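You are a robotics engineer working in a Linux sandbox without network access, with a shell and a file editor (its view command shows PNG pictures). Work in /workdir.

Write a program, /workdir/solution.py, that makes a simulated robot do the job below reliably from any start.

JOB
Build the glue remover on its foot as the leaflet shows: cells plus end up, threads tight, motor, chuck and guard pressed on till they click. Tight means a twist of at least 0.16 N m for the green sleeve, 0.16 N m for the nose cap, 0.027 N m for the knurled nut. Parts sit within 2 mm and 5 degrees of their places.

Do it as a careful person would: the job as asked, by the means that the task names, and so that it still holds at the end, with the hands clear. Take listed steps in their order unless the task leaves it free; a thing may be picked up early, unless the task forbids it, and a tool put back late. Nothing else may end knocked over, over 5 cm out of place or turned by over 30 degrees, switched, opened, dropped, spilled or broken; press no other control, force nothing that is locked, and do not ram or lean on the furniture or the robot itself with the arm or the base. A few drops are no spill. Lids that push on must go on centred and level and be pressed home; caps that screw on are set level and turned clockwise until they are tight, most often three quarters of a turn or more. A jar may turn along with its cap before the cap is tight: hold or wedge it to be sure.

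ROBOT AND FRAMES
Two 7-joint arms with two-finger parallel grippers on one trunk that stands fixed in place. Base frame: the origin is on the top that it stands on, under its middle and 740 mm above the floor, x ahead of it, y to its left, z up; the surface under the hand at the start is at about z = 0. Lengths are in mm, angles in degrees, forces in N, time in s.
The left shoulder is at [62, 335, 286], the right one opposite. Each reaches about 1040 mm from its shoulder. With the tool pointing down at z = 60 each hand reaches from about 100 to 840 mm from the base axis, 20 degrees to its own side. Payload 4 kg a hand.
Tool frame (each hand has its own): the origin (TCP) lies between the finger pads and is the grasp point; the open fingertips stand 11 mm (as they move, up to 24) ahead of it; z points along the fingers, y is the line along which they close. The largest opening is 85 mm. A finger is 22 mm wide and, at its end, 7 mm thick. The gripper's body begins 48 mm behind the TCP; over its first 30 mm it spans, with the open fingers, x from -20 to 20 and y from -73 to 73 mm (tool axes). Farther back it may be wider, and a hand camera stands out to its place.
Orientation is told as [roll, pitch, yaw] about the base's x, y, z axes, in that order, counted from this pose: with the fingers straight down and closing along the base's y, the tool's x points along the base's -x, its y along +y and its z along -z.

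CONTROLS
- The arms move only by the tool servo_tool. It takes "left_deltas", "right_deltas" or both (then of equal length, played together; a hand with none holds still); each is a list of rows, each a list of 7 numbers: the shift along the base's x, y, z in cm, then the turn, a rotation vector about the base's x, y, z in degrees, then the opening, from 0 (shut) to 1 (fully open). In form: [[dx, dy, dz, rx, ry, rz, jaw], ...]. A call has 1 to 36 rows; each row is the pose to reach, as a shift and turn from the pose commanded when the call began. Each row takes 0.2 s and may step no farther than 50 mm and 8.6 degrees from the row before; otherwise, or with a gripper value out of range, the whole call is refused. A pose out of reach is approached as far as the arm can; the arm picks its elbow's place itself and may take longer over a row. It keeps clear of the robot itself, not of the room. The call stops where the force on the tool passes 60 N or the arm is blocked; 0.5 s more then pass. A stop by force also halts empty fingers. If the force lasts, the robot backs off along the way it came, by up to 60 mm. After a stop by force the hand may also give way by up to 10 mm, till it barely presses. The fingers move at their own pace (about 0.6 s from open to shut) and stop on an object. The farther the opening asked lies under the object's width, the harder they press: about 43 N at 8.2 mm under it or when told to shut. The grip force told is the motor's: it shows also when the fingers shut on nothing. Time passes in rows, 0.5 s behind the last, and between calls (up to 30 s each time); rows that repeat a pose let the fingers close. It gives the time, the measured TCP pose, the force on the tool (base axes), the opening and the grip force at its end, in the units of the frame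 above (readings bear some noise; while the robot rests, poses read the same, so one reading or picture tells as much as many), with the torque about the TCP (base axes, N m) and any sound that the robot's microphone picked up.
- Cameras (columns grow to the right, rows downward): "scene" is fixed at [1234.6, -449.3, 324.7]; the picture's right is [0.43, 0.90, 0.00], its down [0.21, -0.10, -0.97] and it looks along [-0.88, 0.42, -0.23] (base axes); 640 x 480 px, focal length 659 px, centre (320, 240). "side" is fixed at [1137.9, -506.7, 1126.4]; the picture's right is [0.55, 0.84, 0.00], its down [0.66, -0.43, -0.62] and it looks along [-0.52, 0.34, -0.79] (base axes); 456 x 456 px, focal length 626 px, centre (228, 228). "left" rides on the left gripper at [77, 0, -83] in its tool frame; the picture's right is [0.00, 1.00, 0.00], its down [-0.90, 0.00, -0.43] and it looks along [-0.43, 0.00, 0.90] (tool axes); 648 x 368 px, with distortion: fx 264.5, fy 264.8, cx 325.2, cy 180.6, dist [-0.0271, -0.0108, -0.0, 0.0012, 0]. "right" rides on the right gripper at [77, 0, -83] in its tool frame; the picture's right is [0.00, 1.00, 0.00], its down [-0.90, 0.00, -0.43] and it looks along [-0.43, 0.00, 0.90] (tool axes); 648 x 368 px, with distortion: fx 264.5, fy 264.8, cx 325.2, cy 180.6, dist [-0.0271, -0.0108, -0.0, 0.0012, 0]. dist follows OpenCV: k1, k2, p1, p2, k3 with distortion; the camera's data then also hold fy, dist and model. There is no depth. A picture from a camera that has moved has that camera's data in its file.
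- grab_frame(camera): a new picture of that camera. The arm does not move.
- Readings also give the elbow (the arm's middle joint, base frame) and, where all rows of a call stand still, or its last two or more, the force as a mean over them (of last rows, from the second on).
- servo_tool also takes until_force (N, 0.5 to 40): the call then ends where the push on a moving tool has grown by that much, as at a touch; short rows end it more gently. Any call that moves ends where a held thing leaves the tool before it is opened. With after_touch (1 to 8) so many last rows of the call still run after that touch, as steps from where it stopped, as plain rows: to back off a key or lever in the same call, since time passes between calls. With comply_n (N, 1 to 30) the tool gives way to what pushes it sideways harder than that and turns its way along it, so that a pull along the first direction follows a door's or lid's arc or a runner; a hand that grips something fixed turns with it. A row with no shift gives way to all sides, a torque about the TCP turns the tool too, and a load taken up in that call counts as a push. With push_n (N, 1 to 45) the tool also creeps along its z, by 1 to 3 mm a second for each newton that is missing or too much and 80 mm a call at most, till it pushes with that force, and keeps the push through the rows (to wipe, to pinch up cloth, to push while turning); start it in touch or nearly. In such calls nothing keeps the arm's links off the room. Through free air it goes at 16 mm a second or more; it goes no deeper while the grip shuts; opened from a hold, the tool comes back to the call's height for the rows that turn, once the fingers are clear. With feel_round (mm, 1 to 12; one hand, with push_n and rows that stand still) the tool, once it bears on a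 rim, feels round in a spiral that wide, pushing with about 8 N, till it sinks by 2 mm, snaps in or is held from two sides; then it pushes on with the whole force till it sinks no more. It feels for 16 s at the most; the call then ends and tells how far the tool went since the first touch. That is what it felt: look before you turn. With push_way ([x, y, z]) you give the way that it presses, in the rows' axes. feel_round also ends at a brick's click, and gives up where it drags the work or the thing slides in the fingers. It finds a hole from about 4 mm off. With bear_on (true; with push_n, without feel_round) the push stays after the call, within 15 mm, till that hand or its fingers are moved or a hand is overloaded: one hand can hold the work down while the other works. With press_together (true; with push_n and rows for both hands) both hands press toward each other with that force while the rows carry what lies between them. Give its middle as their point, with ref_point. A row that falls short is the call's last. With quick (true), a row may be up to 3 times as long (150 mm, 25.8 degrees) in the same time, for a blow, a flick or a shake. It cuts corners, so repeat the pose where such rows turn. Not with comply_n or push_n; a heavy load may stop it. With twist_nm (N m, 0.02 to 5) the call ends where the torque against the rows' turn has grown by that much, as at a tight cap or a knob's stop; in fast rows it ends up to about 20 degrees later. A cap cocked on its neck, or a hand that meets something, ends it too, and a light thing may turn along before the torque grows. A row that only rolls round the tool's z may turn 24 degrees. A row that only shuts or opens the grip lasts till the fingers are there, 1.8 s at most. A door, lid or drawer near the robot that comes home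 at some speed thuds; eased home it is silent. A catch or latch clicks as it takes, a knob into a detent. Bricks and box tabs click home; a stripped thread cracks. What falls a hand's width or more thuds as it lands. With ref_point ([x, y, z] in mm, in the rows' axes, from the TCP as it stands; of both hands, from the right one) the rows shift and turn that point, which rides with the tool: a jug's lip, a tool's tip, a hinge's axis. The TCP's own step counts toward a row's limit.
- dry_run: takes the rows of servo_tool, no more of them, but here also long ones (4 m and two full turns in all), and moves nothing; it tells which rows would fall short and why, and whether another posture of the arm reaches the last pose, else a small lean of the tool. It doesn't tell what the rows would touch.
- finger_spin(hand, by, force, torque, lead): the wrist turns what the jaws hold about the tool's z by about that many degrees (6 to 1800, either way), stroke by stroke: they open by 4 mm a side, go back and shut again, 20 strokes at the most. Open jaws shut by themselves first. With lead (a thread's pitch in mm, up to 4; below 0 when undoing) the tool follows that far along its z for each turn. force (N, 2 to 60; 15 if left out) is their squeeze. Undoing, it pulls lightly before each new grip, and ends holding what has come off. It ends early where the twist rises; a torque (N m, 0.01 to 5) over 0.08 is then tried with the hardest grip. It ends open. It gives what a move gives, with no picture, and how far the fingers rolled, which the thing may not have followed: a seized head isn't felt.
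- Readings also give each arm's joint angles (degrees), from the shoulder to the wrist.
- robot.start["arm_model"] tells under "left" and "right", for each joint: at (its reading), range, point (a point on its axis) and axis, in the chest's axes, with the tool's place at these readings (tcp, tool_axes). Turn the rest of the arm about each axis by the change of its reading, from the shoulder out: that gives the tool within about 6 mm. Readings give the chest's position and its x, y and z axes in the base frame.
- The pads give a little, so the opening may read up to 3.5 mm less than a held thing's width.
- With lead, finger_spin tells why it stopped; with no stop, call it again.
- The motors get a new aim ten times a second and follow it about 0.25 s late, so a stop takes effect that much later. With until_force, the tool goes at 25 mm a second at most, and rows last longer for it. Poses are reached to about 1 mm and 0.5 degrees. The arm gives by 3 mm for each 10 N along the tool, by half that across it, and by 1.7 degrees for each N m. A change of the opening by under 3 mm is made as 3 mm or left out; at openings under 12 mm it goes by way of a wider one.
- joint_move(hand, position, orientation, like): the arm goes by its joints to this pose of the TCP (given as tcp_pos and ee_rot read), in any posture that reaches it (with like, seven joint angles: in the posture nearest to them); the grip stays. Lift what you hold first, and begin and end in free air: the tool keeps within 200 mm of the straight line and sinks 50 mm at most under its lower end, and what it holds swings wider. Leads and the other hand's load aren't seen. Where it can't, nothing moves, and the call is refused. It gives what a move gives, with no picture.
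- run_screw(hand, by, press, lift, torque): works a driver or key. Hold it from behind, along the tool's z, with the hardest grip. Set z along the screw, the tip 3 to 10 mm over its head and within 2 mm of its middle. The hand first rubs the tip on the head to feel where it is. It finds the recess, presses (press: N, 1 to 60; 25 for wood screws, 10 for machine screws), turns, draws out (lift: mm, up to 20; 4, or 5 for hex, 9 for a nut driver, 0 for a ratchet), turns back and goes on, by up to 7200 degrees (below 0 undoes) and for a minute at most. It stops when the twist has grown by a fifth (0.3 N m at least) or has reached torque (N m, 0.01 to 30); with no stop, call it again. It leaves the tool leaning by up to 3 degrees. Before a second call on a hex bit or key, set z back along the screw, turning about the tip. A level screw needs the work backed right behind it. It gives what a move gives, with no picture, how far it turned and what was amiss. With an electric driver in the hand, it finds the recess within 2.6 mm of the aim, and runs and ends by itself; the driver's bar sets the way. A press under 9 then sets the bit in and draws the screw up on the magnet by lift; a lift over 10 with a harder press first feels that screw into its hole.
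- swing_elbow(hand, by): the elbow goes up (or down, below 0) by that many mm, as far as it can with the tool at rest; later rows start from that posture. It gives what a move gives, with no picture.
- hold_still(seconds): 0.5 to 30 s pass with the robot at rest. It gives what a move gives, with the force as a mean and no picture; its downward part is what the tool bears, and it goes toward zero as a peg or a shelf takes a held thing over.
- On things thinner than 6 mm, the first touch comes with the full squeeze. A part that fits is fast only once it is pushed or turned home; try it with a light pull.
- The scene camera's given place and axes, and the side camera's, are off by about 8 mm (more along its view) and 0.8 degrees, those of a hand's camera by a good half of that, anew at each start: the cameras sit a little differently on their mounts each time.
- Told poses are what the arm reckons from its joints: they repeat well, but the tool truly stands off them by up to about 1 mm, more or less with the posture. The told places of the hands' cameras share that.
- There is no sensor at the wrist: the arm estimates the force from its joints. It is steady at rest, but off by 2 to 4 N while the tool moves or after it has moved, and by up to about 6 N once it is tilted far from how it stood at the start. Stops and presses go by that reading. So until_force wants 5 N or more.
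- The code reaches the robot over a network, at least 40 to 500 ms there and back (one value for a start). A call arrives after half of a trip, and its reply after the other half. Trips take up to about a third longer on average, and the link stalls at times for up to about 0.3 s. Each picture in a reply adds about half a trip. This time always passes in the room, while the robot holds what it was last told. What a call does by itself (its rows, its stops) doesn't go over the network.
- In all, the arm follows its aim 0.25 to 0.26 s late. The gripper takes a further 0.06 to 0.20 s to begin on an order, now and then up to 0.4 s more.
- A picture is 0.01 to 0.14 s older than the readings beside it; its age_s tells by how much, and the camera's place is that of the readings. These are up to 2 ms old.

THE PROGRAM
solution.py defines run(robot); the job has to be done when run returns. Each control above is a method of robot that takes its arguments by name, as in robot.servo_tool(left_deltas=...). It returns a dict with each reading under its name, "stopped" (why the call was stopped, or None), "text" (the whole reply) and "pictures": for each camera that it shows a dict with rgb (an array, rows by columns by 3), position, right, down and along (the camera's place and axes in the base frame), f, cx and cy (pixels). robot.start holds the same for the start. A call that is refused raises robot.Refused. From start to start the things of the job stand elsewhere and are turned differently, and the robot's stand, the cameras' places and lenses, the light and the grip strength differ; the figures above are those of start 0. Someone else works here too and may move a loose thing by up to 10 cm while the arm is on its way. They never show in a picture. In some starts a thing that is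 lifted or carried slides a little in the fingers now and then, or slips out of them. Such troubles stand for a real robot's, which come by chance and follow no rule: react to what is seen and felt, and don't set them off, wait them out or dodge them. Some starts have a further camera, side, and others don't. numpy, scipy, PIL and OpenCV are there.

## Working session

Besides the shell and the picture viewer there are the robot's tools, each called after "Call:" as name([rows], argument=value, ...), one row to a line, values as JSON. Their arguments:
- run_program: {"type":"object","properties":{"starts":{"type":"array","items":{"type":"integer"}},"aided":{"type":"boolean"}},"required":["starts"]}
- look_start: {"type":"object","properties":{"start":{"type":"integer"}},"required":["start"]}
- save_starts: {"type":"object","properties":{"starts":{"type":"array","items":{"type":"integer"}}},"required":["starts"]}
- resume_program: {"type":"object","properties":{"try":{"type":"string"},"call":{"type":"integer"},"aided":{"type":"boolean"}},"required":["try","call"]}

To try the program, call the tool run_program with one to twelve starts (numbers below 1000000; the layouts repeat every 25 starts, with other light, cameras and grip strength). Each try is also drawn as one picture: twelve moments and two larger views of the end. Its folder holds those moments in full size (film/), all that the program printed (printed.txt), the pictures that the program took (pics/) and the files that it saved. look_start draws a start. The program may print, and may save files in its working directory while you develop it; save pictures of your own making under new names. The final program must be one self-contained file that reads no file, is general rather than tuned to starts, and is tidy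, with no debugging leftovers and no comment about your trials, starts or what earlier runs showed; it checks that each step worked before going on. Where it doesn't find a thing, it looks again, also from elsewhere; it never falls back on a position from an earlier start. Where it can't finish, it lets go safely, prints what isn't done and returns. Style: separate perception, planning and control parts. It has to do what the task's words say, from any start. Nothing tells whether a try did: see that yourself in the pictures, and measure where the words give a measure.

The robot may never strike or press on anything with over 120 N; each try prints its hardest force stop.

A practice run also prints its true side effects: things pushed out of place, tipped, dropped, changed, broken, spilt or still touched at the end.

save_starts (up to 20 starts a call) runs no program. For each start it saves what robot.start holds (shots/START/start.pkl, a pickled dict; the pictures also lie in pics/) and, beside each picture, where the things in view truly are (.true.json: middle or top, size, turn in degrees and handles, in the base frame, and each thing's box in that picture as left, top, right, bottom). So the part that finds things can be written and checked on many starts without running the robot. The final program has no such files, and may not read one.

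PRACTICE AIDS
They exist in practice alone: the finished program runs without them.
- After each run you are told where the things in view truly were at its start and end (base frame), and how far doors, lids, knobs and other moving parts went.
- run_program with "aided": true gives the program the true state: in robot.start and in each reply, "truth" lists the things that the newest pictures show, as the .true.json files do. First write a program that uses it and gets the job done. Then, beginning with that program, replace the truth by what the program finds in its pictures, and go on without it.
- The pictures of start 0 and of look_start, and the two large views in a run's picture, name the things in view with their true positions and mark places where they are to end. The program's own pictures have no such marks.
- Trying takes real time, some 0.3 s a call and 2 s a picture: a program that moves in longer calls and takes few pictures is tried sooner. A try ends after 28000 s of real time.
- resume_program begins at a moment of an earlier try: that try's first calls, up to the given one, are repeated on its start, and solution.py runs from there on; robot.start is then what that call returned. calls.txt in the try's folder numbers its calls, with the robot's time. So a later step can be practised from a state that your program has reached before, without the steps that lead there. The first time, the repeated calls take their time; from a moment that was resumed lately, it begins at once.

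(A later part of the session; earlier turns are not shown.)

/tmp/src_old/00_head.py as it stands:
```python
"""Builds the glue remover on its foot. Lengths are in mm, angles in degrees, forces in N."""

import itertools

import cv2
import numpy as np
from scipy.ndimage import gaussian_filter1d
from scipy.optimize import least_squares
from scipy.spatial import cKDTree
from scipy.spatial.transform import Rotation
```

```bash
cd /workdir && wc -l src/*.py && ls tools exp
```

```text
    11 src/00_head.py
    93 src/10_geometry.py
   181 src/20_shapes.py
   130 src/25_parts.py
   285 src/30_vision.py
   194 src/35_search.py
   203 src/40_scene.py
   214 src/50_kinematics.py
    39 src/60_planning.py
   210 src/62_grasps.py
   121 src/70_control.py
   204 src/80_looking.py
   200 src/85_handling.py
   122 src/90_job.py
  2207 total
exp:
base.py
d1.py
e1.py
e10.py
e11.py
e12.py
e13.py
e14.py
e15.py
e16.py
e2.py
e3.py
e4.py
e5.py
e6.py
e7.py
e8.py
e9.py
kin.py
log.py
x.py

tools:
build.py
dev.py
dims.py
ed.py
feet.json
lay.py
mont.py
p1.py
rect.py
rl.py
```

```bash
cd /workdir && cat src/00_head.py src/10_geometry.py src/20_shapes.py
```

```text
"""Builds the glue remover on its foot. Lengths are in mm, angles in degrees, forces in N."""

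import itertools
from collections import namedtuple

import cv2
import numpy as np
from scipy.ndimage import gaussian_filter1d
from scipy.optimize import least_squares
from scipy.spatial import cKDTree
from scipy.spatial.transform import Rotation
# ======================================================================================
# Geometry
# ======================================================================================

X, Y, Z = np.eye(3)
TOOL_DOWN = np.diag([-1.0, 1.0, -1.0])


def unit(v):
    v = np.asarray(v, float)
    return v / np.maximum(np.linalg.norm(v, axis=-1, keepdims=True), 1e-12)


def norm(v):
    return np.linalg.norm(v, axis=-1)


def turn(rotvec):
    """Rotation matrix of a rotation vector in degrees."""
    return Rotation.from_rotvec(np.array(rotvec, float), degrees=True).as_matrix()


def rotvec(R):
    return Rotation.from_matrix(R).as_rotvec(degrees=True)


def heading(v):
    return float(np.degrees(np.arctan2(v[1], v[0])))


def wrap(angle, period=360.0):
    return (angle + period / 2) % period - period / 2


def angle_between(a, b):
    return float(np.degrees(np.arccos(np.clip(unit(a) @ unit(b), -1, 1))))


def swing(a, b):
    """The smallest rotation that takes direction a to direction b."""
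    axis = np.cross(a, b)
    if norm(axis) < 1e-9:
        axis = np.cross(a, X if abs(unit(a)[0]) < 0.9 else Y)
    return turn(unit(axis) * angle_between(a, b))


class Pose:
    """A place p and axes R (columns). Poses chain with @, and map points when called."""

    def __init__(self, p=(0, 0, 0), R=None):
        self.p = np.array(p, float)
        self.R = np.eye(3) if R is None else np.array(R, float)

    def __matmul__(self, other):
        return Pose(self(other.p), self.R @ other.R)

    def __call__(self, points):
        return np.asarray(points, float) @ self.R.T + self.p

    def __repr__(self):
        return "(%.1f, %.1f, %.1f)" % tuple(self.p)

    @property
    def axis(self):
        return self.R[:, 2]

    @property
    def yaw(self):
        return heading(self.R[:, 0])

    def inv(self):
        return Pose(-self.p @ self.R, self.R.T)

    def local(self, points):
        return (np.asarray(points, float) - self.p) @ self.R

    def shifted(self, shift):
        return Pose(self.p + shift, self.R)

    def turned(self, R, about=None):
        about = self.p if about is None else about
        return Pose(about + R @ (self.p - about), R @ self.R)

    def toward(self, other, share):
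        return Pose(self.p + share * (other.p - self.p), turn(share * rotvec(other.R @ self.R.T)) @ self.R)

    def gap(self, other):
        """Distance and angle to another pose."""
        return float(norm(other.p - self.p)), float(norm(rotvec(other.R @ self.R.T)))


def upright(p, yaw=0.0):
    return Pose(p, turn(Z * yaw))
# ======================================================================================
# Shapes of the things
# ======================================================================================

class Lathe:
    """A turned solid. Each row (r, z, colour) of the profile begins a face; the rows run
    from the bottom round the outside to the top."""

    GRAIN = 0.1

    def __init__(self, profile, at=(0.0, 0.0)):
        self.rz = np.array([row[:2] for row in profile], float)
        self.colours = [row[2] for row in profile]
        self.at = np.array([*at, 0.0])
        along = np.roll(self.rz, -1, 0) - self.rz
        self.normals = unit(np.stack([along[:, 1], -along[:, 0]], 1))
        self.low = self.rz[:, 1].min() - 1
        width, height = int((self.rz[:, 0].max() + 1) / self.GRAIN), int((np.ptp(self.rz[:, 1]) + 2) / self.GRAIN)
        section = np.zeros((height, width), np.uint8)
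        cv2.fillPoly(section, [np.round((self.rz - [0, self.low]) / self.GRAIN).astype(np.int32)], 1)
        self.section = cv2.erode(section, np.ones((5, 5), np.uint8)).astype(bool)

    def contains(self, points):
        points = points - self.at
        col = (np.hypot(points[..., 0], points[..., 1]) / self.GRAIN + 0.5).astype(int)
        row = ((points[..., 2] - self.low) / self.GRAIN + 0.5).astype(int)
        return self.section[row.clip(0, self.section.shape[0] - 1), col.clip(0, self.section.shape[1] - 1)]

    def _ring(self, r, z, spacing):
        count = int(np.clip(2 * np.pi * r / spacing, 12, 120)) // 2 * 2
        angle = (np.arange(count) + 0.5) * 2 * np.pi / count
        out = np.stack([np.cos(angle), np.sin(angle), 0 * angle], 1)
        return self.at + r * out + z * Z, out, 2 * np.pi * r / count

    def edges(self, eye, spacing):
        """Rims and side lines that face the eye, as (points, tangents, weights)."""
        found = []
        for i, (r, z) in enumerate(self.rz):
            if r > 0:
                points, out, length = self._ring(r, z, spacing)
                sight = unit(eye - points)
                before, after = (((n[0] * out + n[1] * Z) * sight).sum(1) for n in self.normals[[i - 1, i]])
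                fold = np.linalg.det(self.normals[[i - 1, i]])
                inner = 1.0 if self.colours[i - 1] != self.colours[i] else 0.3 * abs(fold)
                weight = np.where((before > 0) & (after > 0), inner, ((before > 0) != (after > 0)) * (fold > 0))
                found.append((points, np.cross(Z, out), weight * length))
            end = self.rz[(i + 1) % len(self.rz)]
            normal, e = self.normals[i], eye - self.at
            if normal[0] > 0.2 and r > 0 and np.hypot(*e[:2]) > 1e-6:
                cosine = (normal[0] * r + normal[1] * (z - e[2])) / (normal[0] * np.hypot(*e[:2]))
                if abs(cosine) < 1:
                    length = norm(end - self.rz[i])
                    count = max(1, round(length / spacing))
                    share = (np.arange(count)[:, None] + 0.5) / count
                    for side in (-1, 1):
                        out = turn(Z * (heading(e) + side * np.degrees(np.arccos(cosine))))[:, 0]
                        a, b = self.at + r * out + z * Z, self.at + end[0] * out + end[1] * Z
                        found.append((a + share * (b - a), np.tile(unit(b - a), (count, 1)),
                                      np.full(count, length / count)))
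        return found

    def faces(self, spacing):
        """Samples of the surface, as (points, normals, areas, colour)."""
        found = []
        for i, start in enumerate(self.rz):
            along = self.rz[(i + 1) % len(self.rz)] - start
            count = max(1, round(norm(along) / spacing))
            for share in (np.arange(count) + 0.5) / count:
                r, z = start + share * along
                if r > 0:
                    points, out, length = self._ring(r, z, spacing)
                    found.append((points, self.normals[i, 0] * out + self.normals[i, 1] * Z,
                                  np.full(len(points), length * norm(along) / count), self.colours[i]))
        return found


class Slab:
    """A box of one colour, with its middle at a pose."""

    def __init__(self, size, pose, colour):
        self.half, self.pose, self.colour = np.array(size, float) / 2, pose, colour

    def contains(self, points):
        return (np.abs(self.pose.local(points)) < self.half - 0.2).all(-1)

    def edges(self, eye, spacing):
        found, e = [], self.pose.local(eye)
        for k, (a, b) in itertools.product(range(3), itertools.product((-1, 1), repeat=2)):
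            i, j = (k + 1) % 3, (k + 2) % 3
            facing = int(a * e[i] > self.half[i]) + int(b * e[j] > self.half[j])
            if facing:
                count = int(np.clip(2 * self.half[k] / spacing, 1, 50))
                points = np.zeros((count, 3))
                points[:, i], points[:, j] = a * self.half[i], b * self.half[j]
                points[:, k] = ((np.arange(count) + 0.5) / count * 2 - 1) * self.half[k]
                found.append((self.pose(points), np.tile(self.pose.R[:, k], (count, 1)),
                              np.full(count, 2 * self.half[k] / count * (1.0 if facing == 1 else 0.6))))
        return found

    def faces(self, spacing):
        found = []
        counts = np.clip(np.round(2 * self.half / spacing), 1, 24).astype(int)
        for k, side in itertools.product(range(3), (-1, 1)):
            ticks = [[side] if i == k else (np.arange(n) + 0.5) / n * 2 - 1 for i, n in enumerate(counts)]
            points = self.pose(np.array(list(itertools.product(*ticks))) * self.half)
            area = 4 * self.half.prod() / self.half[k] / len(points)
            found.append((points, np.tile(side * self.pose.R[:, k], (len(points), 1)),
                          np.full(len(points), area), self.colour))
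        return found


def disc(r, low, high, colour, at=(0.0, 0.0)):
    return Lathe([(0, low, colour), (r, low, colour), (r, high, colour), (0, high, colour)], at)


class Shape:
    """Solids, and circles drawn on their tops: marks are (x, y, z, r, weight)."""

    def __init__(self, solids, marks=(), spacing=2.0):
        self.solids, self.marks, self.spacing = solids, marks, spacing
        faces = [face for solid in solids for face in solid.faces(spacing * 1.3)]
        self.points, self.normals, self.areas = (np.concatenate([f[k] for f in faces]) for k in range(3))
        self.colours = np.concatenate([np.full(len(f[0]), COLOURS.index(f[3])) for f in faces])
        self.low, self.high = self.points.min(0), self.points.max(0)
        self.middle = (self.low + self.high) / 2
        self.reach = float(norm(self.points - self.middle).max())
        self.march = np.linspace(0, 1, int(np.clip(2 * self.reach, 40, 100)))

    def contains(self, points):
        return np.any([solid.contains(points) for solid in self.solids], 0)

    def hides(self, points, eye):
        """Which points this shape hides from the eye."""
        sight = unit(eye - points)
        nearest = ((self.middle - points) * sight).sum(1)
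        passing = np.flatnonzero(norm(points + nearest[:, None] * sight - self.middle) < self.reach)
        first = np.maximum(nearest[passing] - self.reach, 0.7)[:, None]
        steps = first + self.march * np.maximum(nearest[passing, None] + self.reach - first, 0)
        hidden = np.zeros(len(points), bool)
        hidden[passing] = self.contains(points[passing, None] + sight[passing, None] * steps[..., None]).any(1)
        return hidden

    def outline(self, eye):
        """Edges seen from the eye: points, tangents and weights, in the shape's frame."""
        found = [edge for solid in self.solids for edge in solid.edges(eye, self.spacing)]
        for x, y, z, r, weight in self.marks:
            if eye[2] > z:
                count = int(np.clip(6 * r, 12, 40)) // 2 * 2
                angle = np.arange(count) * 2 * np.pi / count
                out = np.stack([np.cos(angle), np.sin(angle), 0 * angle], 1)
                found.append(([x, y, z] + r * out, np.cross(Z, out), np.full(count, weight * 2 * np.pi * r / count)))
        points, tangents, weights = (np.concatenate([f[k] for f in found]) for k in range(3))
        keep = weights > 0.01
        keep[keep] = ~self.hides(points[keep], eye)
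        return points[keep], tangents[keep], weights[keep]

    def skin(self, eye):
        """Surface samples seen from the eye: points, colours and weights."""
        facing = (self.normals * unit(eye - self.points)).sum(1)
        keep = facing > 0.35
        keep[keep] = ~self.hides(self.points[keep], eye)
        return self.points[keep], self.colours[keep], (self.areas * facing)[keep]


class Group:
    """Shapes at fixed poses, to be fitted as one."""

    def __init__(self, members):
        self.members, self.middle = members, members[-1][1](members[-1][0].middle)

    def outline(self, eye):
        found = []
        for member in self.members:
            shape, pose = member
            points, tangents, weights = shape.outline(pose.local(eye))
            points = pose(points)
            for other in self.members:
                if other is not member:
                    weights = weights * ~other[0].hides(other[1].local(points), other[1].local(eye))
            found.append((points[weights > 0], tangents[weights > 0] @ pose.R.T, weights[weights > 0]))
        return (np.concatenate([f[k] for f in found]) for k in range(3))
```

```bash
cd /workdir && cat src/25_parts.py
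```

```text
# ======================================================================================
# The things of the job: colours, sizes and how they fit together
# ======================================================================================

# Each colour is a mix of rows: mean and spread of its tint (see tints_of) from the mat's, and share.
TINTS = {
    "mat": [(0, 0, -.05, .025, .025, .22, .9), (0, -.01, -.65, .035, .035, .3, .1)],
    "table": [(.38, -.61, .23, .025, .04, .22, .9), (.39, -.62, -.4, .035, .05, .3, .1)],
    "block": [(.42, -.51, .1, .04, .06, .22, .85), (.43, -.5, -.7, .04, .07, .3, .15)],
    "white": [(.2, -.24, .5, .035, .06, .25, .85), (.17, -.21, -.2, .04, .06, .3, .15)],
    "metal": [(.17, -.18, .25, .04, .04, .42, .75), (.08, -.08, -.4, .05, .05, .3, .15), (.3, -.36, -.2, .07, .12, .35, .1)],
    "black": [(.18, -.19, -1.0, .04, .05, .4, .68), (.06, -.04, -1.6, .07, .07, .45, .22), (.34, -.47, -1.4, .07, .16, .5, .1)],
    "purple": [(.36, .31, -.58, .13, .12, .33, .41), (.42, .54, -.83, .07, .07, .26, .4), (.25, .03, .03, .08, .1, .28, .19)],
    "pine": [(.02, -.33, -.11, .09, .1, .42, .3), (-.34, -.46, -.66, .13, .06, .24, .4), (-.13, -.37, -.4, .09, .05, .23, .3)],
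    "green": [(-.76, -.92, -.5, .09, .07, .27, .6), (-.53, -.76, -.46, .17, .13, .45, .3), (-1.1, -1.1, -1.5, .17, .14, .42, .1)],
    "orange": [(.83, -.82, -.42, .05, .1, .35, .46), (.9, -1.03, -.7, .05, .13, .3, .28), (.71, -.55, -.22, .06, .1, .36, .26)],
    "brass": [(.4, -1.01, -.37, .05, .11, .33, .48), (.32, -.72, -.26, .06, .15, .56, .4), (.49, -1.3, -.9, .06, .21, .33, .12)]}
GROUND = ("mat", "table", "block")
COLOURS = ["any", *TINTS]

MAT_TOP, PLATE_TOP, BLOCK_TOP = 0.3, 13.3, 16.0
SCREWS = np.array([[x, y, PLATE_TOP + 0.4] for x in (-45.25, 45.25) for y in (-28.15, 28.15)])
POCKET_OFFSET, PIN_OFFSET = 9.7, 13.0

FOOT = Shape(
    [Slab((110, 76, PLATE_TOP), Pose(Z * PLATE_TOP / 2), "metal"),
     Lathe([(0, 13.3, "any"), (23, 13.3, "black"), (23, 21, "black"), (20.2, 21, "black"),
            (20.2, 29.2, "black"), (0, 29.2, "black")])],
    [(*screw, 1.55, 3.0) for screw in SCREWS] + [(side * POCKET_OFFSET, 0, 29.3, 9.3, 0.5) for side in (-1, 1)], 3.0)
CELL = Shape(
    [Lathe([(0, 0, "metal"), (8.85, 0, "purple"), (8.85, 33.9, "purple"), (7.0, 33.9, "white"), (3.45, 33.9, "metal"),
            (3.45, 35, "metal"), (0, 35, "metal")])], spacing=1.6)
BRIDGE = Shape(
    [disc(19.7, 0, 8, "white")] + [disc(1.2, 8, 16, "brass", (0, side * PIN_OFFSET)) for side in (-1, 1)]
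    + [Slab((28, 5, 0.2), Pose(Z * 8.1), "brass")])
BOARD = Shape(
    [disc(19.5, 0, 1.6, "pine")],
    [(0, side * PIN_OFFSET, 1.6, r, 1.5) for side in (-1, 1) for r in (1.63, 3.46)]
    + [(side * 9, 0, 4.2, 3.0, 1.0) for side in (-1, 1)])
CUP = Shape(
    [Lathe([(0, 4, "orange"), (16.2, 4, "orange"), (16.2, 0, "orange"), (19.4, 0, "orange"), (19.4, 14.9, "orange"),
            (14.9, 15, "orange"), (14.35, 14.2, "orange"), (14.35, 7.1, "orange"), (0, 7.1, "orange")])],
    [(0, side * PIN_OFFSET, 7.1, 1.6, 2.5) for side in (-1, 1)])
MOTOR = Shape(
    [Lathe([(0, 0, "black"), (13.5, 0, "black"), (13.85, 3.6, "metal"), (13.85, 37.4, "metal"), (5, 38, "metal"),
            (5, 40.8, "metal"), (1.4, 40.8, "metal"), (1.4, 56.7, "metal"), (0, 56.7, "metal")])])
SLEEVE = Shape(
    [Lathe([(21, 0, "green"), (23.05, 0, "green"), (23.05, 72, "green"), (21.8, 72, "green"), (21.7, 78, "green"),
            (20.3, 78, "green")])], spacing=3.0)
CAP = Shape(
    [Lathe([(22, 0, "black"), (24, 0, "black"), (24, 11.6, "black"), (7.4, 16.3, "black"), (7.4, 18.8, "black"),
            (5.35, 18.8, "black"), (5.35, 13, "black"), (22, 8, "black")])])
CHUCK = Shape(
    [Lathe([(1.5, 0, "brass"), (5.75, 0, "brass"), (5.75, 16, "brass"), (3.8, 16, "brass"), (3.8, 22, "brass"),
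            (2.9, 24, "brass"), (1.6, 24, "brass")])], spacing=1.2)
ROD = Shape([disc(1.5, 0, 50, "metal")], spacing=1.5)
NUT = Shape(
    [Lathe([(4.2, 0, "metal"), (7.05, 0, "metal"), (7.05, 8.9, "metal"), (4.5, 11.9, "metal"), (1.6, 11.9, "black"),
            (1.6, 8, "black"), (4.2, 7, "black")])], spacing=1.0)
GUARD = Shape(
    [Lathe([(7.3, 0, "white"), (10.7, 0, "white"), (10.2, 9.8, "white"), (10.2, 67.1, "white"), (8.5, 70.1, "white"),
            (0, 70.1, "white"), (0, 68, "black"), (7.3, 68, "black")])])
BLOCK = Shape([Slab((220, 56, BLOCK_TOP), Pose(Z * BLOCK_TOP / 2), "block")], spacing=5.0)
LEAFLET = Shape([Slab((420, 305, 1), Pose([0, -22, 132.5], turn(X * 60.3)), "white")], spacing=8.0)
LEAFLET_STAND = Shape([Slab((420, 190, 2), Pose([0, 2, 1]), "any")], spacing=12.0)
POST = Shape([disc(56, 0, 280, "any")], spacing=12.0)

# The table top in the frame of the foot, which is bolted to it. Walls stand behind it and to its left.
TABLE_LOW, TABLE_HIGH = np.array([-700.0, -370.0]), np.array([700.0, 480.0])

# Heights of a part's bottom on its way home: it may first touch at entry, has found its way when it
# is under caught, can be let go at lodged, and ends at seat.
Heights = namedtuple("Heights", "entry caught lodged seat")
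# Fingertips this far apart press on the part at this height.
Click = namedtuple("Click", "height opening")
# The thread's pitch, the squeeze and the torque (N m) to turn it with, and the fingertips' height on the part.
Thread = namedtuple("Thread", "pitch squeeze torque tips")


class Part:
    """A part of the kit. The pads may hold it within band, a range of heights, but not within spared;
    in a tight spot also by its neck (heights and radius). It is centred on its host, or else stands offset along the foot's x. A keyed part has to be turned
    like its host, one that rolls may be found lying, and stand is its place on the parts block."""

    def __init__(self, name, shape, colours, band, heights, host=None, offset=0.0, fastening=None, spared=None,
                 neck=None, rolls=False, keyed=False, stand=None):
        self.name, self.shape, self.colours, self.band, self.spared = name, shape, colours, band, spared
        self.heights, self.host, self.offset, self.fastening = Heights(*heights), host, offset, fastening
        self.neck, self.rolls, self.keyed, self.stand = neck, rolls, keyed, stand
        self.radius, self.height = float(shape.solids[0].rz[:, 0].max()), float(shape.solids[0].rz[:, 1].max())
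        self.centre = float(np.average(shape.points[:, 2], weights=shape.areas))

    def resting(self, way, p=(0, 0, 0), yaw=0.0):
        """The pose with the part's middle over p, on a top at p's height; way is up, down or side."""
        R = turn(Z * yaw) @ turn(Y * {"up": 0, "side": 90, "down": 180}[way])
        lift = {"up": 0.0, "side": self.radius, "down": self.shape.high[2]}[way]
        return Pose(np.array(p, float) + Z * lift - (R @ self.shape.middle) * [1, 1, 0], R)

    def reversed(self, pose):
        """The part end for end, at the same place."""
        if way_of(pose) == "side":
            return pose.turned(turn(Z * 180), pose(Z * self.centre))
        return pose.turned(turn(pose.R[:, 1] * 180), pose(Z * self.shape.high[2] / 2))


def way_of(pose):
    return "up" if pose.axis[2] > 0.7 else "down" if pose.axis[2] < -0.7 else "side"


# The parts in the order of the leaflet's steps.
PARTS = [
    Part("first cell", CELL, ("purple",), (13, 33), (30, 22, 18, 18), offset=-POCKET_OFFSET, rolls=True),
    Part("second cell", CELL, ("purple",), (13, 33), (42, 22, 18, 18), offset=POCKET_OFFSET, rolls=True),
    Part("contact bridge", BRIDGE, ("white",), (1, 8), (53, 50.5, 49, 49), keyed=True),
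    Part("round board", BOARD, ("pine", "metal"), (-2, 1.6), (65, 61.5, 60.5, 57), "contact bridge", keyed=True,
         stand=(-75, 0, 25)),
    Part("motor cup", CUP, ("orange",), (2, 15), (63, 59.8, 58.6, 58.6), "contact bridge", keyed=True),
    Part("motor", MOTOR, ("metal", "black"), (10, 37), (74, 70, 67, 66), "motor cup", fastening=Click(37.6, 14.0),
         rolls=True),
    Part("green sleeve", SLEEVE, ("green",), (4, 72), (76, 30, 27, 22), fastening=Thread(1.7, 20, 0.35, 64.0),
         spared=(54, 63), rolls=True),
    Part("nose cap", CAP, ("black",), (2, 11.5), (102, 99.8, 98.5, 94), fastening=Thread(1.5, 20, 0.35, 2.0)),
    Part("brass chuck", CHUCK, ("brass",), (1, 16), (124, 119, 115, 114), "motor", fastening=Click(24.0, 0.0),
         neck=(17, 22, 3.8), rolls=True),
    Part("steel rod", ROD, ("metal",), (17, 50), (139, 133, 124, 124), "brass chuck", rolls=True, stand=(85, 0, 3)),
    Part("knurled nut", NUT, ("metal",), (1, 9), (175, 133.5, 132, 130), "steel rod",
         fastening=Thread(0.7, 10, 0.05, 1.5), rolls=True),
    Part("rod guard", GUARD, ("white",), (11, 67), (175, 112.2, 111, 110), "knurled nut", fastening=Click(70.1, 0.0),
         rolls=True)]
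NAMED = {part.name: part for part in PARTS}
```

```bash
cd /workdir && cat src/30_vision.py
```

```text
# ======================================================================================
# Perception: pictures, and fitting shapes to them
# ======================================================================================

def fingertip(width):
    """How far the fingertips stand ahead of the TCP at this opening."""
    return 24.3 - 57.3 + np.sqrt(57.3 ** 2 - (width / 2 - 5) ** 2)


def finger_boxes(width):
    """Lower and upper corners of boxes round the hand's +y half, in the tool frame."""
    tip, inner = fingertip(width), width / 2
    return np.array([[[-11.8, inner - 0.6, tip - 40], [11.8, inner + 14.5, tip + 1]],
                     [[-20, inner - 5, tip - 62], [20, inner + 34, tip - 35]],
                     [[-24, -1, -110], [24, 76, -44]]])


def tints_of(rgb):
    """log(R/G), log(B/G) and the log of the brightness of each pixel."""
    level = np.log(cv2.GaussianBlur(np.asarray(rgb, np.float32)[..., :3], (0, 0), 0.6) + 4)
    return np.dstack([level[..., 0] - level[..., 1], level[..., 2] - level[..., 1], level.mean(2)])


def mat_tint(rgb):
    """The blue mat's tint in a picture, which tells the camera's colour cast and gain."""
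    tint, pixels = np.array([-0.21, 0.2, 4.65], np.float32), tints_of(rgb)[::3, ::3].reshape(-1, 3)
    for radius in (0.16, 0.1, 0.06, 0.05):
        near = norm(pixels[:, :2] - tint[:2]) < radius
        if near.sum() > 100:
            tint = np.median(pixels[near], 0)
    return tint


class View:
    """A picture with its camera. For a hand camera, tool and width tell where the fingers are."""

    def __init__(self, picture, mount=None, tool=None, width=None, mat=None):
        axes = np.array([picture["right"], picture["down"], picture["along"]], float).T
        self.told = Pose(picture["position"], Rotation.from_matrix(axes).as_matrix())
        self.camera = self.told if mount is None else self.told @ mount
        self.focal = np.array([picture["f"], picture.get("fy", picture["f"])], float)
        self.centre = np.array([picture["cx"], picture["cy"]], float)
        self.lens = np.array(picture.get("dist", np.zeros(5)), float)
        self.rgb = np.asarray(picture["rgb"])[..., :3].astype(np.float32)
        self.size = np.array(self.rgb.shape[1::-1])
        self.tool, self.width = tool, width
        self.mat = mat_tint(self.rgb) if mat is None else mat
        self._slopes, self._densities = {}, {}

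    def _distort(self, xy):
        k1, k2, p1, p2, k3 = self.lens[:5]
        x, y = xy[..., 0], xy[..., 1]
        r2 = np.minimum(x * x + y * y, 3.0)
        gain = 1 + r2 * (k1 + r2 * (k2 + r2 * k3))
        return np.stack([x * gain + 2 * p1 * x * y + p2 * (r2 + 2 * x * x),
                         y * gain + p1 * (r2 + 2 * y * y) + 2 * p2 * x * y], -1)

    def project(self, points, camera=None):
        local = (camera or self.camera).local(points)
        return self._distort(local[..., :2] / np.maximum(local[..., 2:], 1.0)) * self.focal + self.centre

    def rays(self, pixels):
        seen = (np.asarray(pixels, float) - self.centre) / self.focal
        xy = seen.copy()
        for _ in range(8):
            xy += seen - self._distort(xy)
        return unit(np.concatenate([xy, np.ones_like(xy[..., :1])], -1) @ self.camera.R.T)

    def at_height(self, pixels, z):
        rays = self.rays(pixels)
        return self.camera.p + rays * ((z - self.camera.p[2]) / np.minimum(rays[..., 2:], -1e-3))

    def jacobian(self, points):
        """Pixels per mm of shift, for each point: (n, 2, 3)."""
        here = self.project(points)
        return np.stack([self.project(points + 0.1 * e) - here for e in np.eye(3)], -1) / 0.1

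    def scale(self, point):
        """Pixels per mm at a point."""
        return self.focal[0] / np.maximum(self.camera.local(point)[..., 2], 1.0)

    def sees(self, points, border=4):
        """Which points lie in the picture and aren't behind the hand."""
        pixels = self.project(points)
        seen = ((pixels > border) & (pixels < self.size - 1 - border)).all(-1) & (self.camera.local(points)[:, 2] > 20)
        if self.tool is not None:
            eye = self.tool.local(self.camera.p)
            for mirror in ([1, 1, 1], [1, -1, 1]):
                ray = (self.tool.local(points) - eye) * mirror
                ray[np.abs(ray) < 1e-6] = 1e-6
                cuts = (finger_boxes(self.width)[:, :, None] - eye * mirror) / ray
                enter, leave = cuts.min(1).max(-1), cuts.max(1).min(-1)
                seen &= ~((enter < leave) & (enter < 1) & (leave > 0)).any(0)
        return seen

    def uncovered(self, things):
        """A mask of the pixels that show neither the hand nor these things."""
        grid = np.dstack(np.meshgrid(*(np.arange(1.5, n, 4) for n in self.size)))
        mask = self.sees(self.camera.p + 300 * self.rays(grid.reshape(-1, 2)), 0).reshape(grid.shape[:2])
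        mask = cv2.resize(mask.astype(np.uint8), tuple(self.size), interpolation=cv2.INTER_NEAREST)
        for shape, pose in things:
            local = self.camera.local(pose(shape.points))
            ahead = local[:, 2] > 0.4 * norm(local)
            if ahead.sum() > 2:
                hull = cv2.convexHull(np.round(self.project(pose(shape.points[ahead]))).astype(np.int32))
                cv2.fillConvexPoly(mask, hull, 0)
                cv2.polylines(mask, [hull], True, 0, 3)
        return mask.astype(np.float32)

    def _density(self, colour):
        """How likely each pixel's tint is for a colour, and a level under which it hardly is."""
        if colour not in self._densities:
            tints, rows = tints_of(self.rgb) - self.mat, np.array(TINTS[colour], np.float32)
            peaks = rows[:, 6] / rows[:, 3:6].prod(1)
            density = sum(peak * np.exp(-0.5 * (((tints - row[:3]) / row[3:6]) ** 2).sum(-1))
                          for peak, row in zip(peaks, rows))
            self._densities[colour] = density, 0.012 * (rows[:, 6] @ peaks)
        return self._densities[colour]

    def likeness(self, colour):
        """For each pixel, the odds (0 to 1) that it shows this colour and not the ground."""
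        density, floor = self._density(colour)
        return density / (density + floor + sum(self._density(other)[0] for other in GROUND if other != colour))

    def bareness(self):
        """For each pixel, the odds that it shows the ground."""
        density = sum(self._density(colour)[0] for colour in GROUND)
        return density / (density + 3.0)

    def slopes(self, blur=0.0):
        """Edge strength (0 to 1) times the cosine and sine of twice the edge's normal angle."""
        if blur not in self._slopes:
            if blur:
                self._slopes[blur] = cv2.GaussianBlur(self.slopes(), (0, 0), blur)
            else:
                level = cv2.GaussianBlur(np.log(self.rgb + 18), (0, 0), 0.7)
                grey = level.mean(2, keepdims=True)
                level = 2.0 * (level - grey) + 0.6 * grey
                gx, gy = (cv2.Scharr(level, -1, *d) / 32 for d in ((1, 0), (0, 1)))
                field = np.dstack([(gx * gx - gy * gy).sum(2), 2 * (gx * gy).sum(2)])
                size = np.sqrt(norm(field)) + 1e-6
                ridge = (size / cv2.dilate(size, np.ones((3, 3), np.uint8))) ** 2
                self._slopes[0.0] = field * (ridge / (size * size + 0.035 ** 2))[..., None]
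        return self._slopes[blur]


def sample(image, pixels):
    """Bilinear look-up; pixels has the shape (n, m, 2)."""
    return cv2.remap(image, pixels.astype(np.float32), None, cv2.INTER_LINEAR, borderMode=cv2.BORDER_CONSTANT)


def unhidden(view, points, others):
    seen = view.sees(points)
    for shape, pose in others:
        seen &= ~shape.hides(pose.local(points), pose.local(view.camera.p))
    return seen


def outline_in(view, shape, pose, others=()):
    """The shape's visible edges: points, pixels, normals in the picture and weights."""
    points, tangents, weights = shape.outline(pose.local(view.camera.p))
    points, tangents = pose(points), tangents @ pose.R.T
    seen = unhidden(view, points, others) & (points[:, 2] > -0.5)
    points, tangents, weights = points[seen], tangents[seen], weights[seen]
    pixels = view.project(points)
    along = (view.project(points + 0.1 * tangents) - pixels) / 0.1
    return points, pixels, unit(along) @ [[0, 1], [-1, 0]], weights * norm(along)


def edge_support(view, pixels, normals, blur=0.0):
    """How well edges in the picture agree with these normals; pixels has the shape (n, m, 2)."""
    double = np.stack([normals[:, 0] ** 2 - normals[:, 1] ** 2, 2 * normals[:, 0] * normals[:, 1]], -1)
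    return (sample(view.slopes(blur), pixels) * double[:, None]).sum(-1)


def edge_score(views, shape, pose, others=()):
    got = total = 0.0
    for view in views:
        _, pixels, normals, weights = outline_in(view, shape, pose, others)
        if len(pixels):
            near = pixels[:, None] + np.array([-0.5, 0, 0.5])[:, None] * normals[:, None]
            got += weights @ edge_support(view, near, normals).max(1)
            total += weights.sum()
    return got / (total + 10.0)


def colour_score(views, shape, pose, others=()):
    got = total = 0.0
    for view in views:
        points, colours, weights = shape.skin(pose.local(view.camera.p))
        points = pose(points)
        weights = weights * unhidden(view, points, others) * view.scale(points)
        for colour in set(colours[weights > 0]) - {COLOURS.index("any")}:
            own = colours == colour
            got += weights[own] @ sample(view.likeness(COLOURS[colour]), view.project(points[own])[None])[0]
            total += weights[own].sum()
    return got / (total + 1e-6)


def surround_score(views, shape, pose, others=()):
    """The share of bare ground just outside a thing's silhouette."""
    got, total = 4.0, 5.0
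    others = [thing for thing in others if thing[0] is not BLOCK]
    for view in views:
        pixels = view.project(pose(shape.points))
        hull = cv2.convexHull(pixels.astype(np.float32))[:, 0]
        edges = np.roll(hull, -1, 0) - hull
        lengths = np.r_[0, np.cumsum(norm(edges))]
        ticks = np.linspace(0, lengths[-1], 48, endpoint=False)
        k = np.searchsorted(lengths, ticks, "right") - 1
        ring = hull[k] + unit(edges[k]) * (ticks - lengths[k])[:, None] \
            + unit(edges[k]) @ [[0, -1], [1, 0]] * (2.5 + 1.5 * view.scale(pose.p))
        seen = unhidden(view, view.at_height(ring, 1.0), others)
        got += sample(view.bareness(), ring[None])[0] @ seen
        total += seen.sum()
    return got / total


def seek(views, shape, pose, span, turns=(0,), others=(), axes=np.eye(3), steps=13):
    """Slide a pose along the first two axes, and turn it about the third, to where edges and colours agree."""
    ticks = np.linspace(-span, span, steps)
    shifts = np.array(list(itertools.product(ticks, ticks, [0]))) @ axes.T
    options = []
    for angle in turns:
        turned, score = pose.turned(turn(axes[:, 2] * angle), pose(shape.middle)), -0.01 * norm(shifts) / span
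        for view in views:
            points, pixels, normals, weights = outline_in(view, shape, turned, others)
            if len(points):
                moved = view.project(points[:, None] + shifts)
                score = score + 2 * weights @ edge_support(view, moved, normals, 1.5) / weights.sum()
            points, colours, weights = shape.skin(turned.local(view.camera.p))
            weights = weights * unhidden(view, turned(points), others)
            for colour in set(colours[weights > 0]) - {COLOURS.index("any")}:
                own = np.flatnonzero(colours == colour)[::3]
                moved = view.project(turned(points[own])[:, None] + shifts)
                score = score + weights[own] @ sample(view.likeness(COLOURS[colour]), moved) * 3 / weights.sum()
        options.append((score.max(), turned.shifted(shifts[score.argmax()])))
    return max(options, key=lambda option: option[0])[1]


def nearest_edges(view, pixels, normals, reach):
    """For each pixel, the offset along its normal of the likeliest edge, and that edge's strength."""
    step = 0.5
    offsets = np.arange(-reach - 1, reach + 1.01, step)
    tangents = normals @ [[0, 1], [-1, 0]]
    line = pixels[:, None] + offsets[:, None] * normals[:, None]
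    colour = sum(sample(view.rgb, line + side * tangents[:, None]) for side in (-0.7, 0, 0.7)) / 3
    slope = norm(colour[:, 2:] - colour[:, :-2]) / (np.sqrt(colour[:, 1:-1].mean((1, 2)))[:, None] + 4)
    slope = gaussian_filter1d(slope, 0.8, axis=1, mode="nearest")
    mid, low, high, offsets = slope[:, 1:-1], slope[:, :-2], slope[:, 2:], offsets[2:-2]
    strength = mid * mid / (mid * mid + 0.7 ** 2) * ((mid >= low) & (mid > high))
    best = (strength * np.sqrt(mid) * np.exp(-(offsets / reach) ** 2)).argmax(1)
    rows = np.arange(len(best))
    mid, low, high = mid[rows, best], low[rows, best], high[rows, best]
    return offsets[best] + step * (0.5 * (high - low) / np.maximum(2 * mid - low - high, 1e-6)).clip(-1, 1), \
        strength[rows, best]


def refine(views, shape, pose, freedom, axes=np.eye(3), others=(), reaches=(4, 3, 2, 2, 1.5, 1.5)):
    """Fit a shape's pose to edges. freedom gives how far it may be expected to shift (3 values)
    and turn (3 values), along the given axes, about its middle. Its size may be a little off."""
    prior, firmness = pose, 1 / np.maximum(np.r_[freedom, 0.007], 1e-3) ** 2
    for reach in reaches:
        middle = pose(shape.middle)
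        rows, misses, weights = [], [], []
        for view in views:
            points, pixels, normals, weight = outline_in(view, shape, pose, others)
            if len(points):
                offset, strength = nearest_edges(view, pixels, normals, reach)
                pull = np.einsum("ni,nij->nj", normals, view.jacobian(points))
                rows.append(np.c_[pull @ axes, np.radians(np.cross(points - middle, pull)) @ axes,
                                  (pull * (points - middle)).sum(1)])
                misses.append(offset)
                weights.append(weight * strength / 8)
        if not rows:
            break
        rows, misses, weights = np.vstack(rows), np.concatenate(misses), np.concatenate(weights)
        drift = np.r_[(middle - prior(shape.middle)) @ axes, rotvec(pose.R @ prior.R.T) @ axes, 0]
        step = np.zeros(7)
        for width in reach * np.array([1.0, 0.6, 0.4, 0.3]):
            trust = weights / (1 + ((misses - rows @ step) / width) ** 2) ** 2 / 0.3 ** 2
            step = np.linalg.solve((rows.T * trust) @ rows + np.diag(firmness),
                                   (rows.T * trust) @ misses - firmness * drift)
        pose = pose.turned(turn(axes @ step[3:6]), middle).shifted(axes @ step[:3])
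    return pose
```

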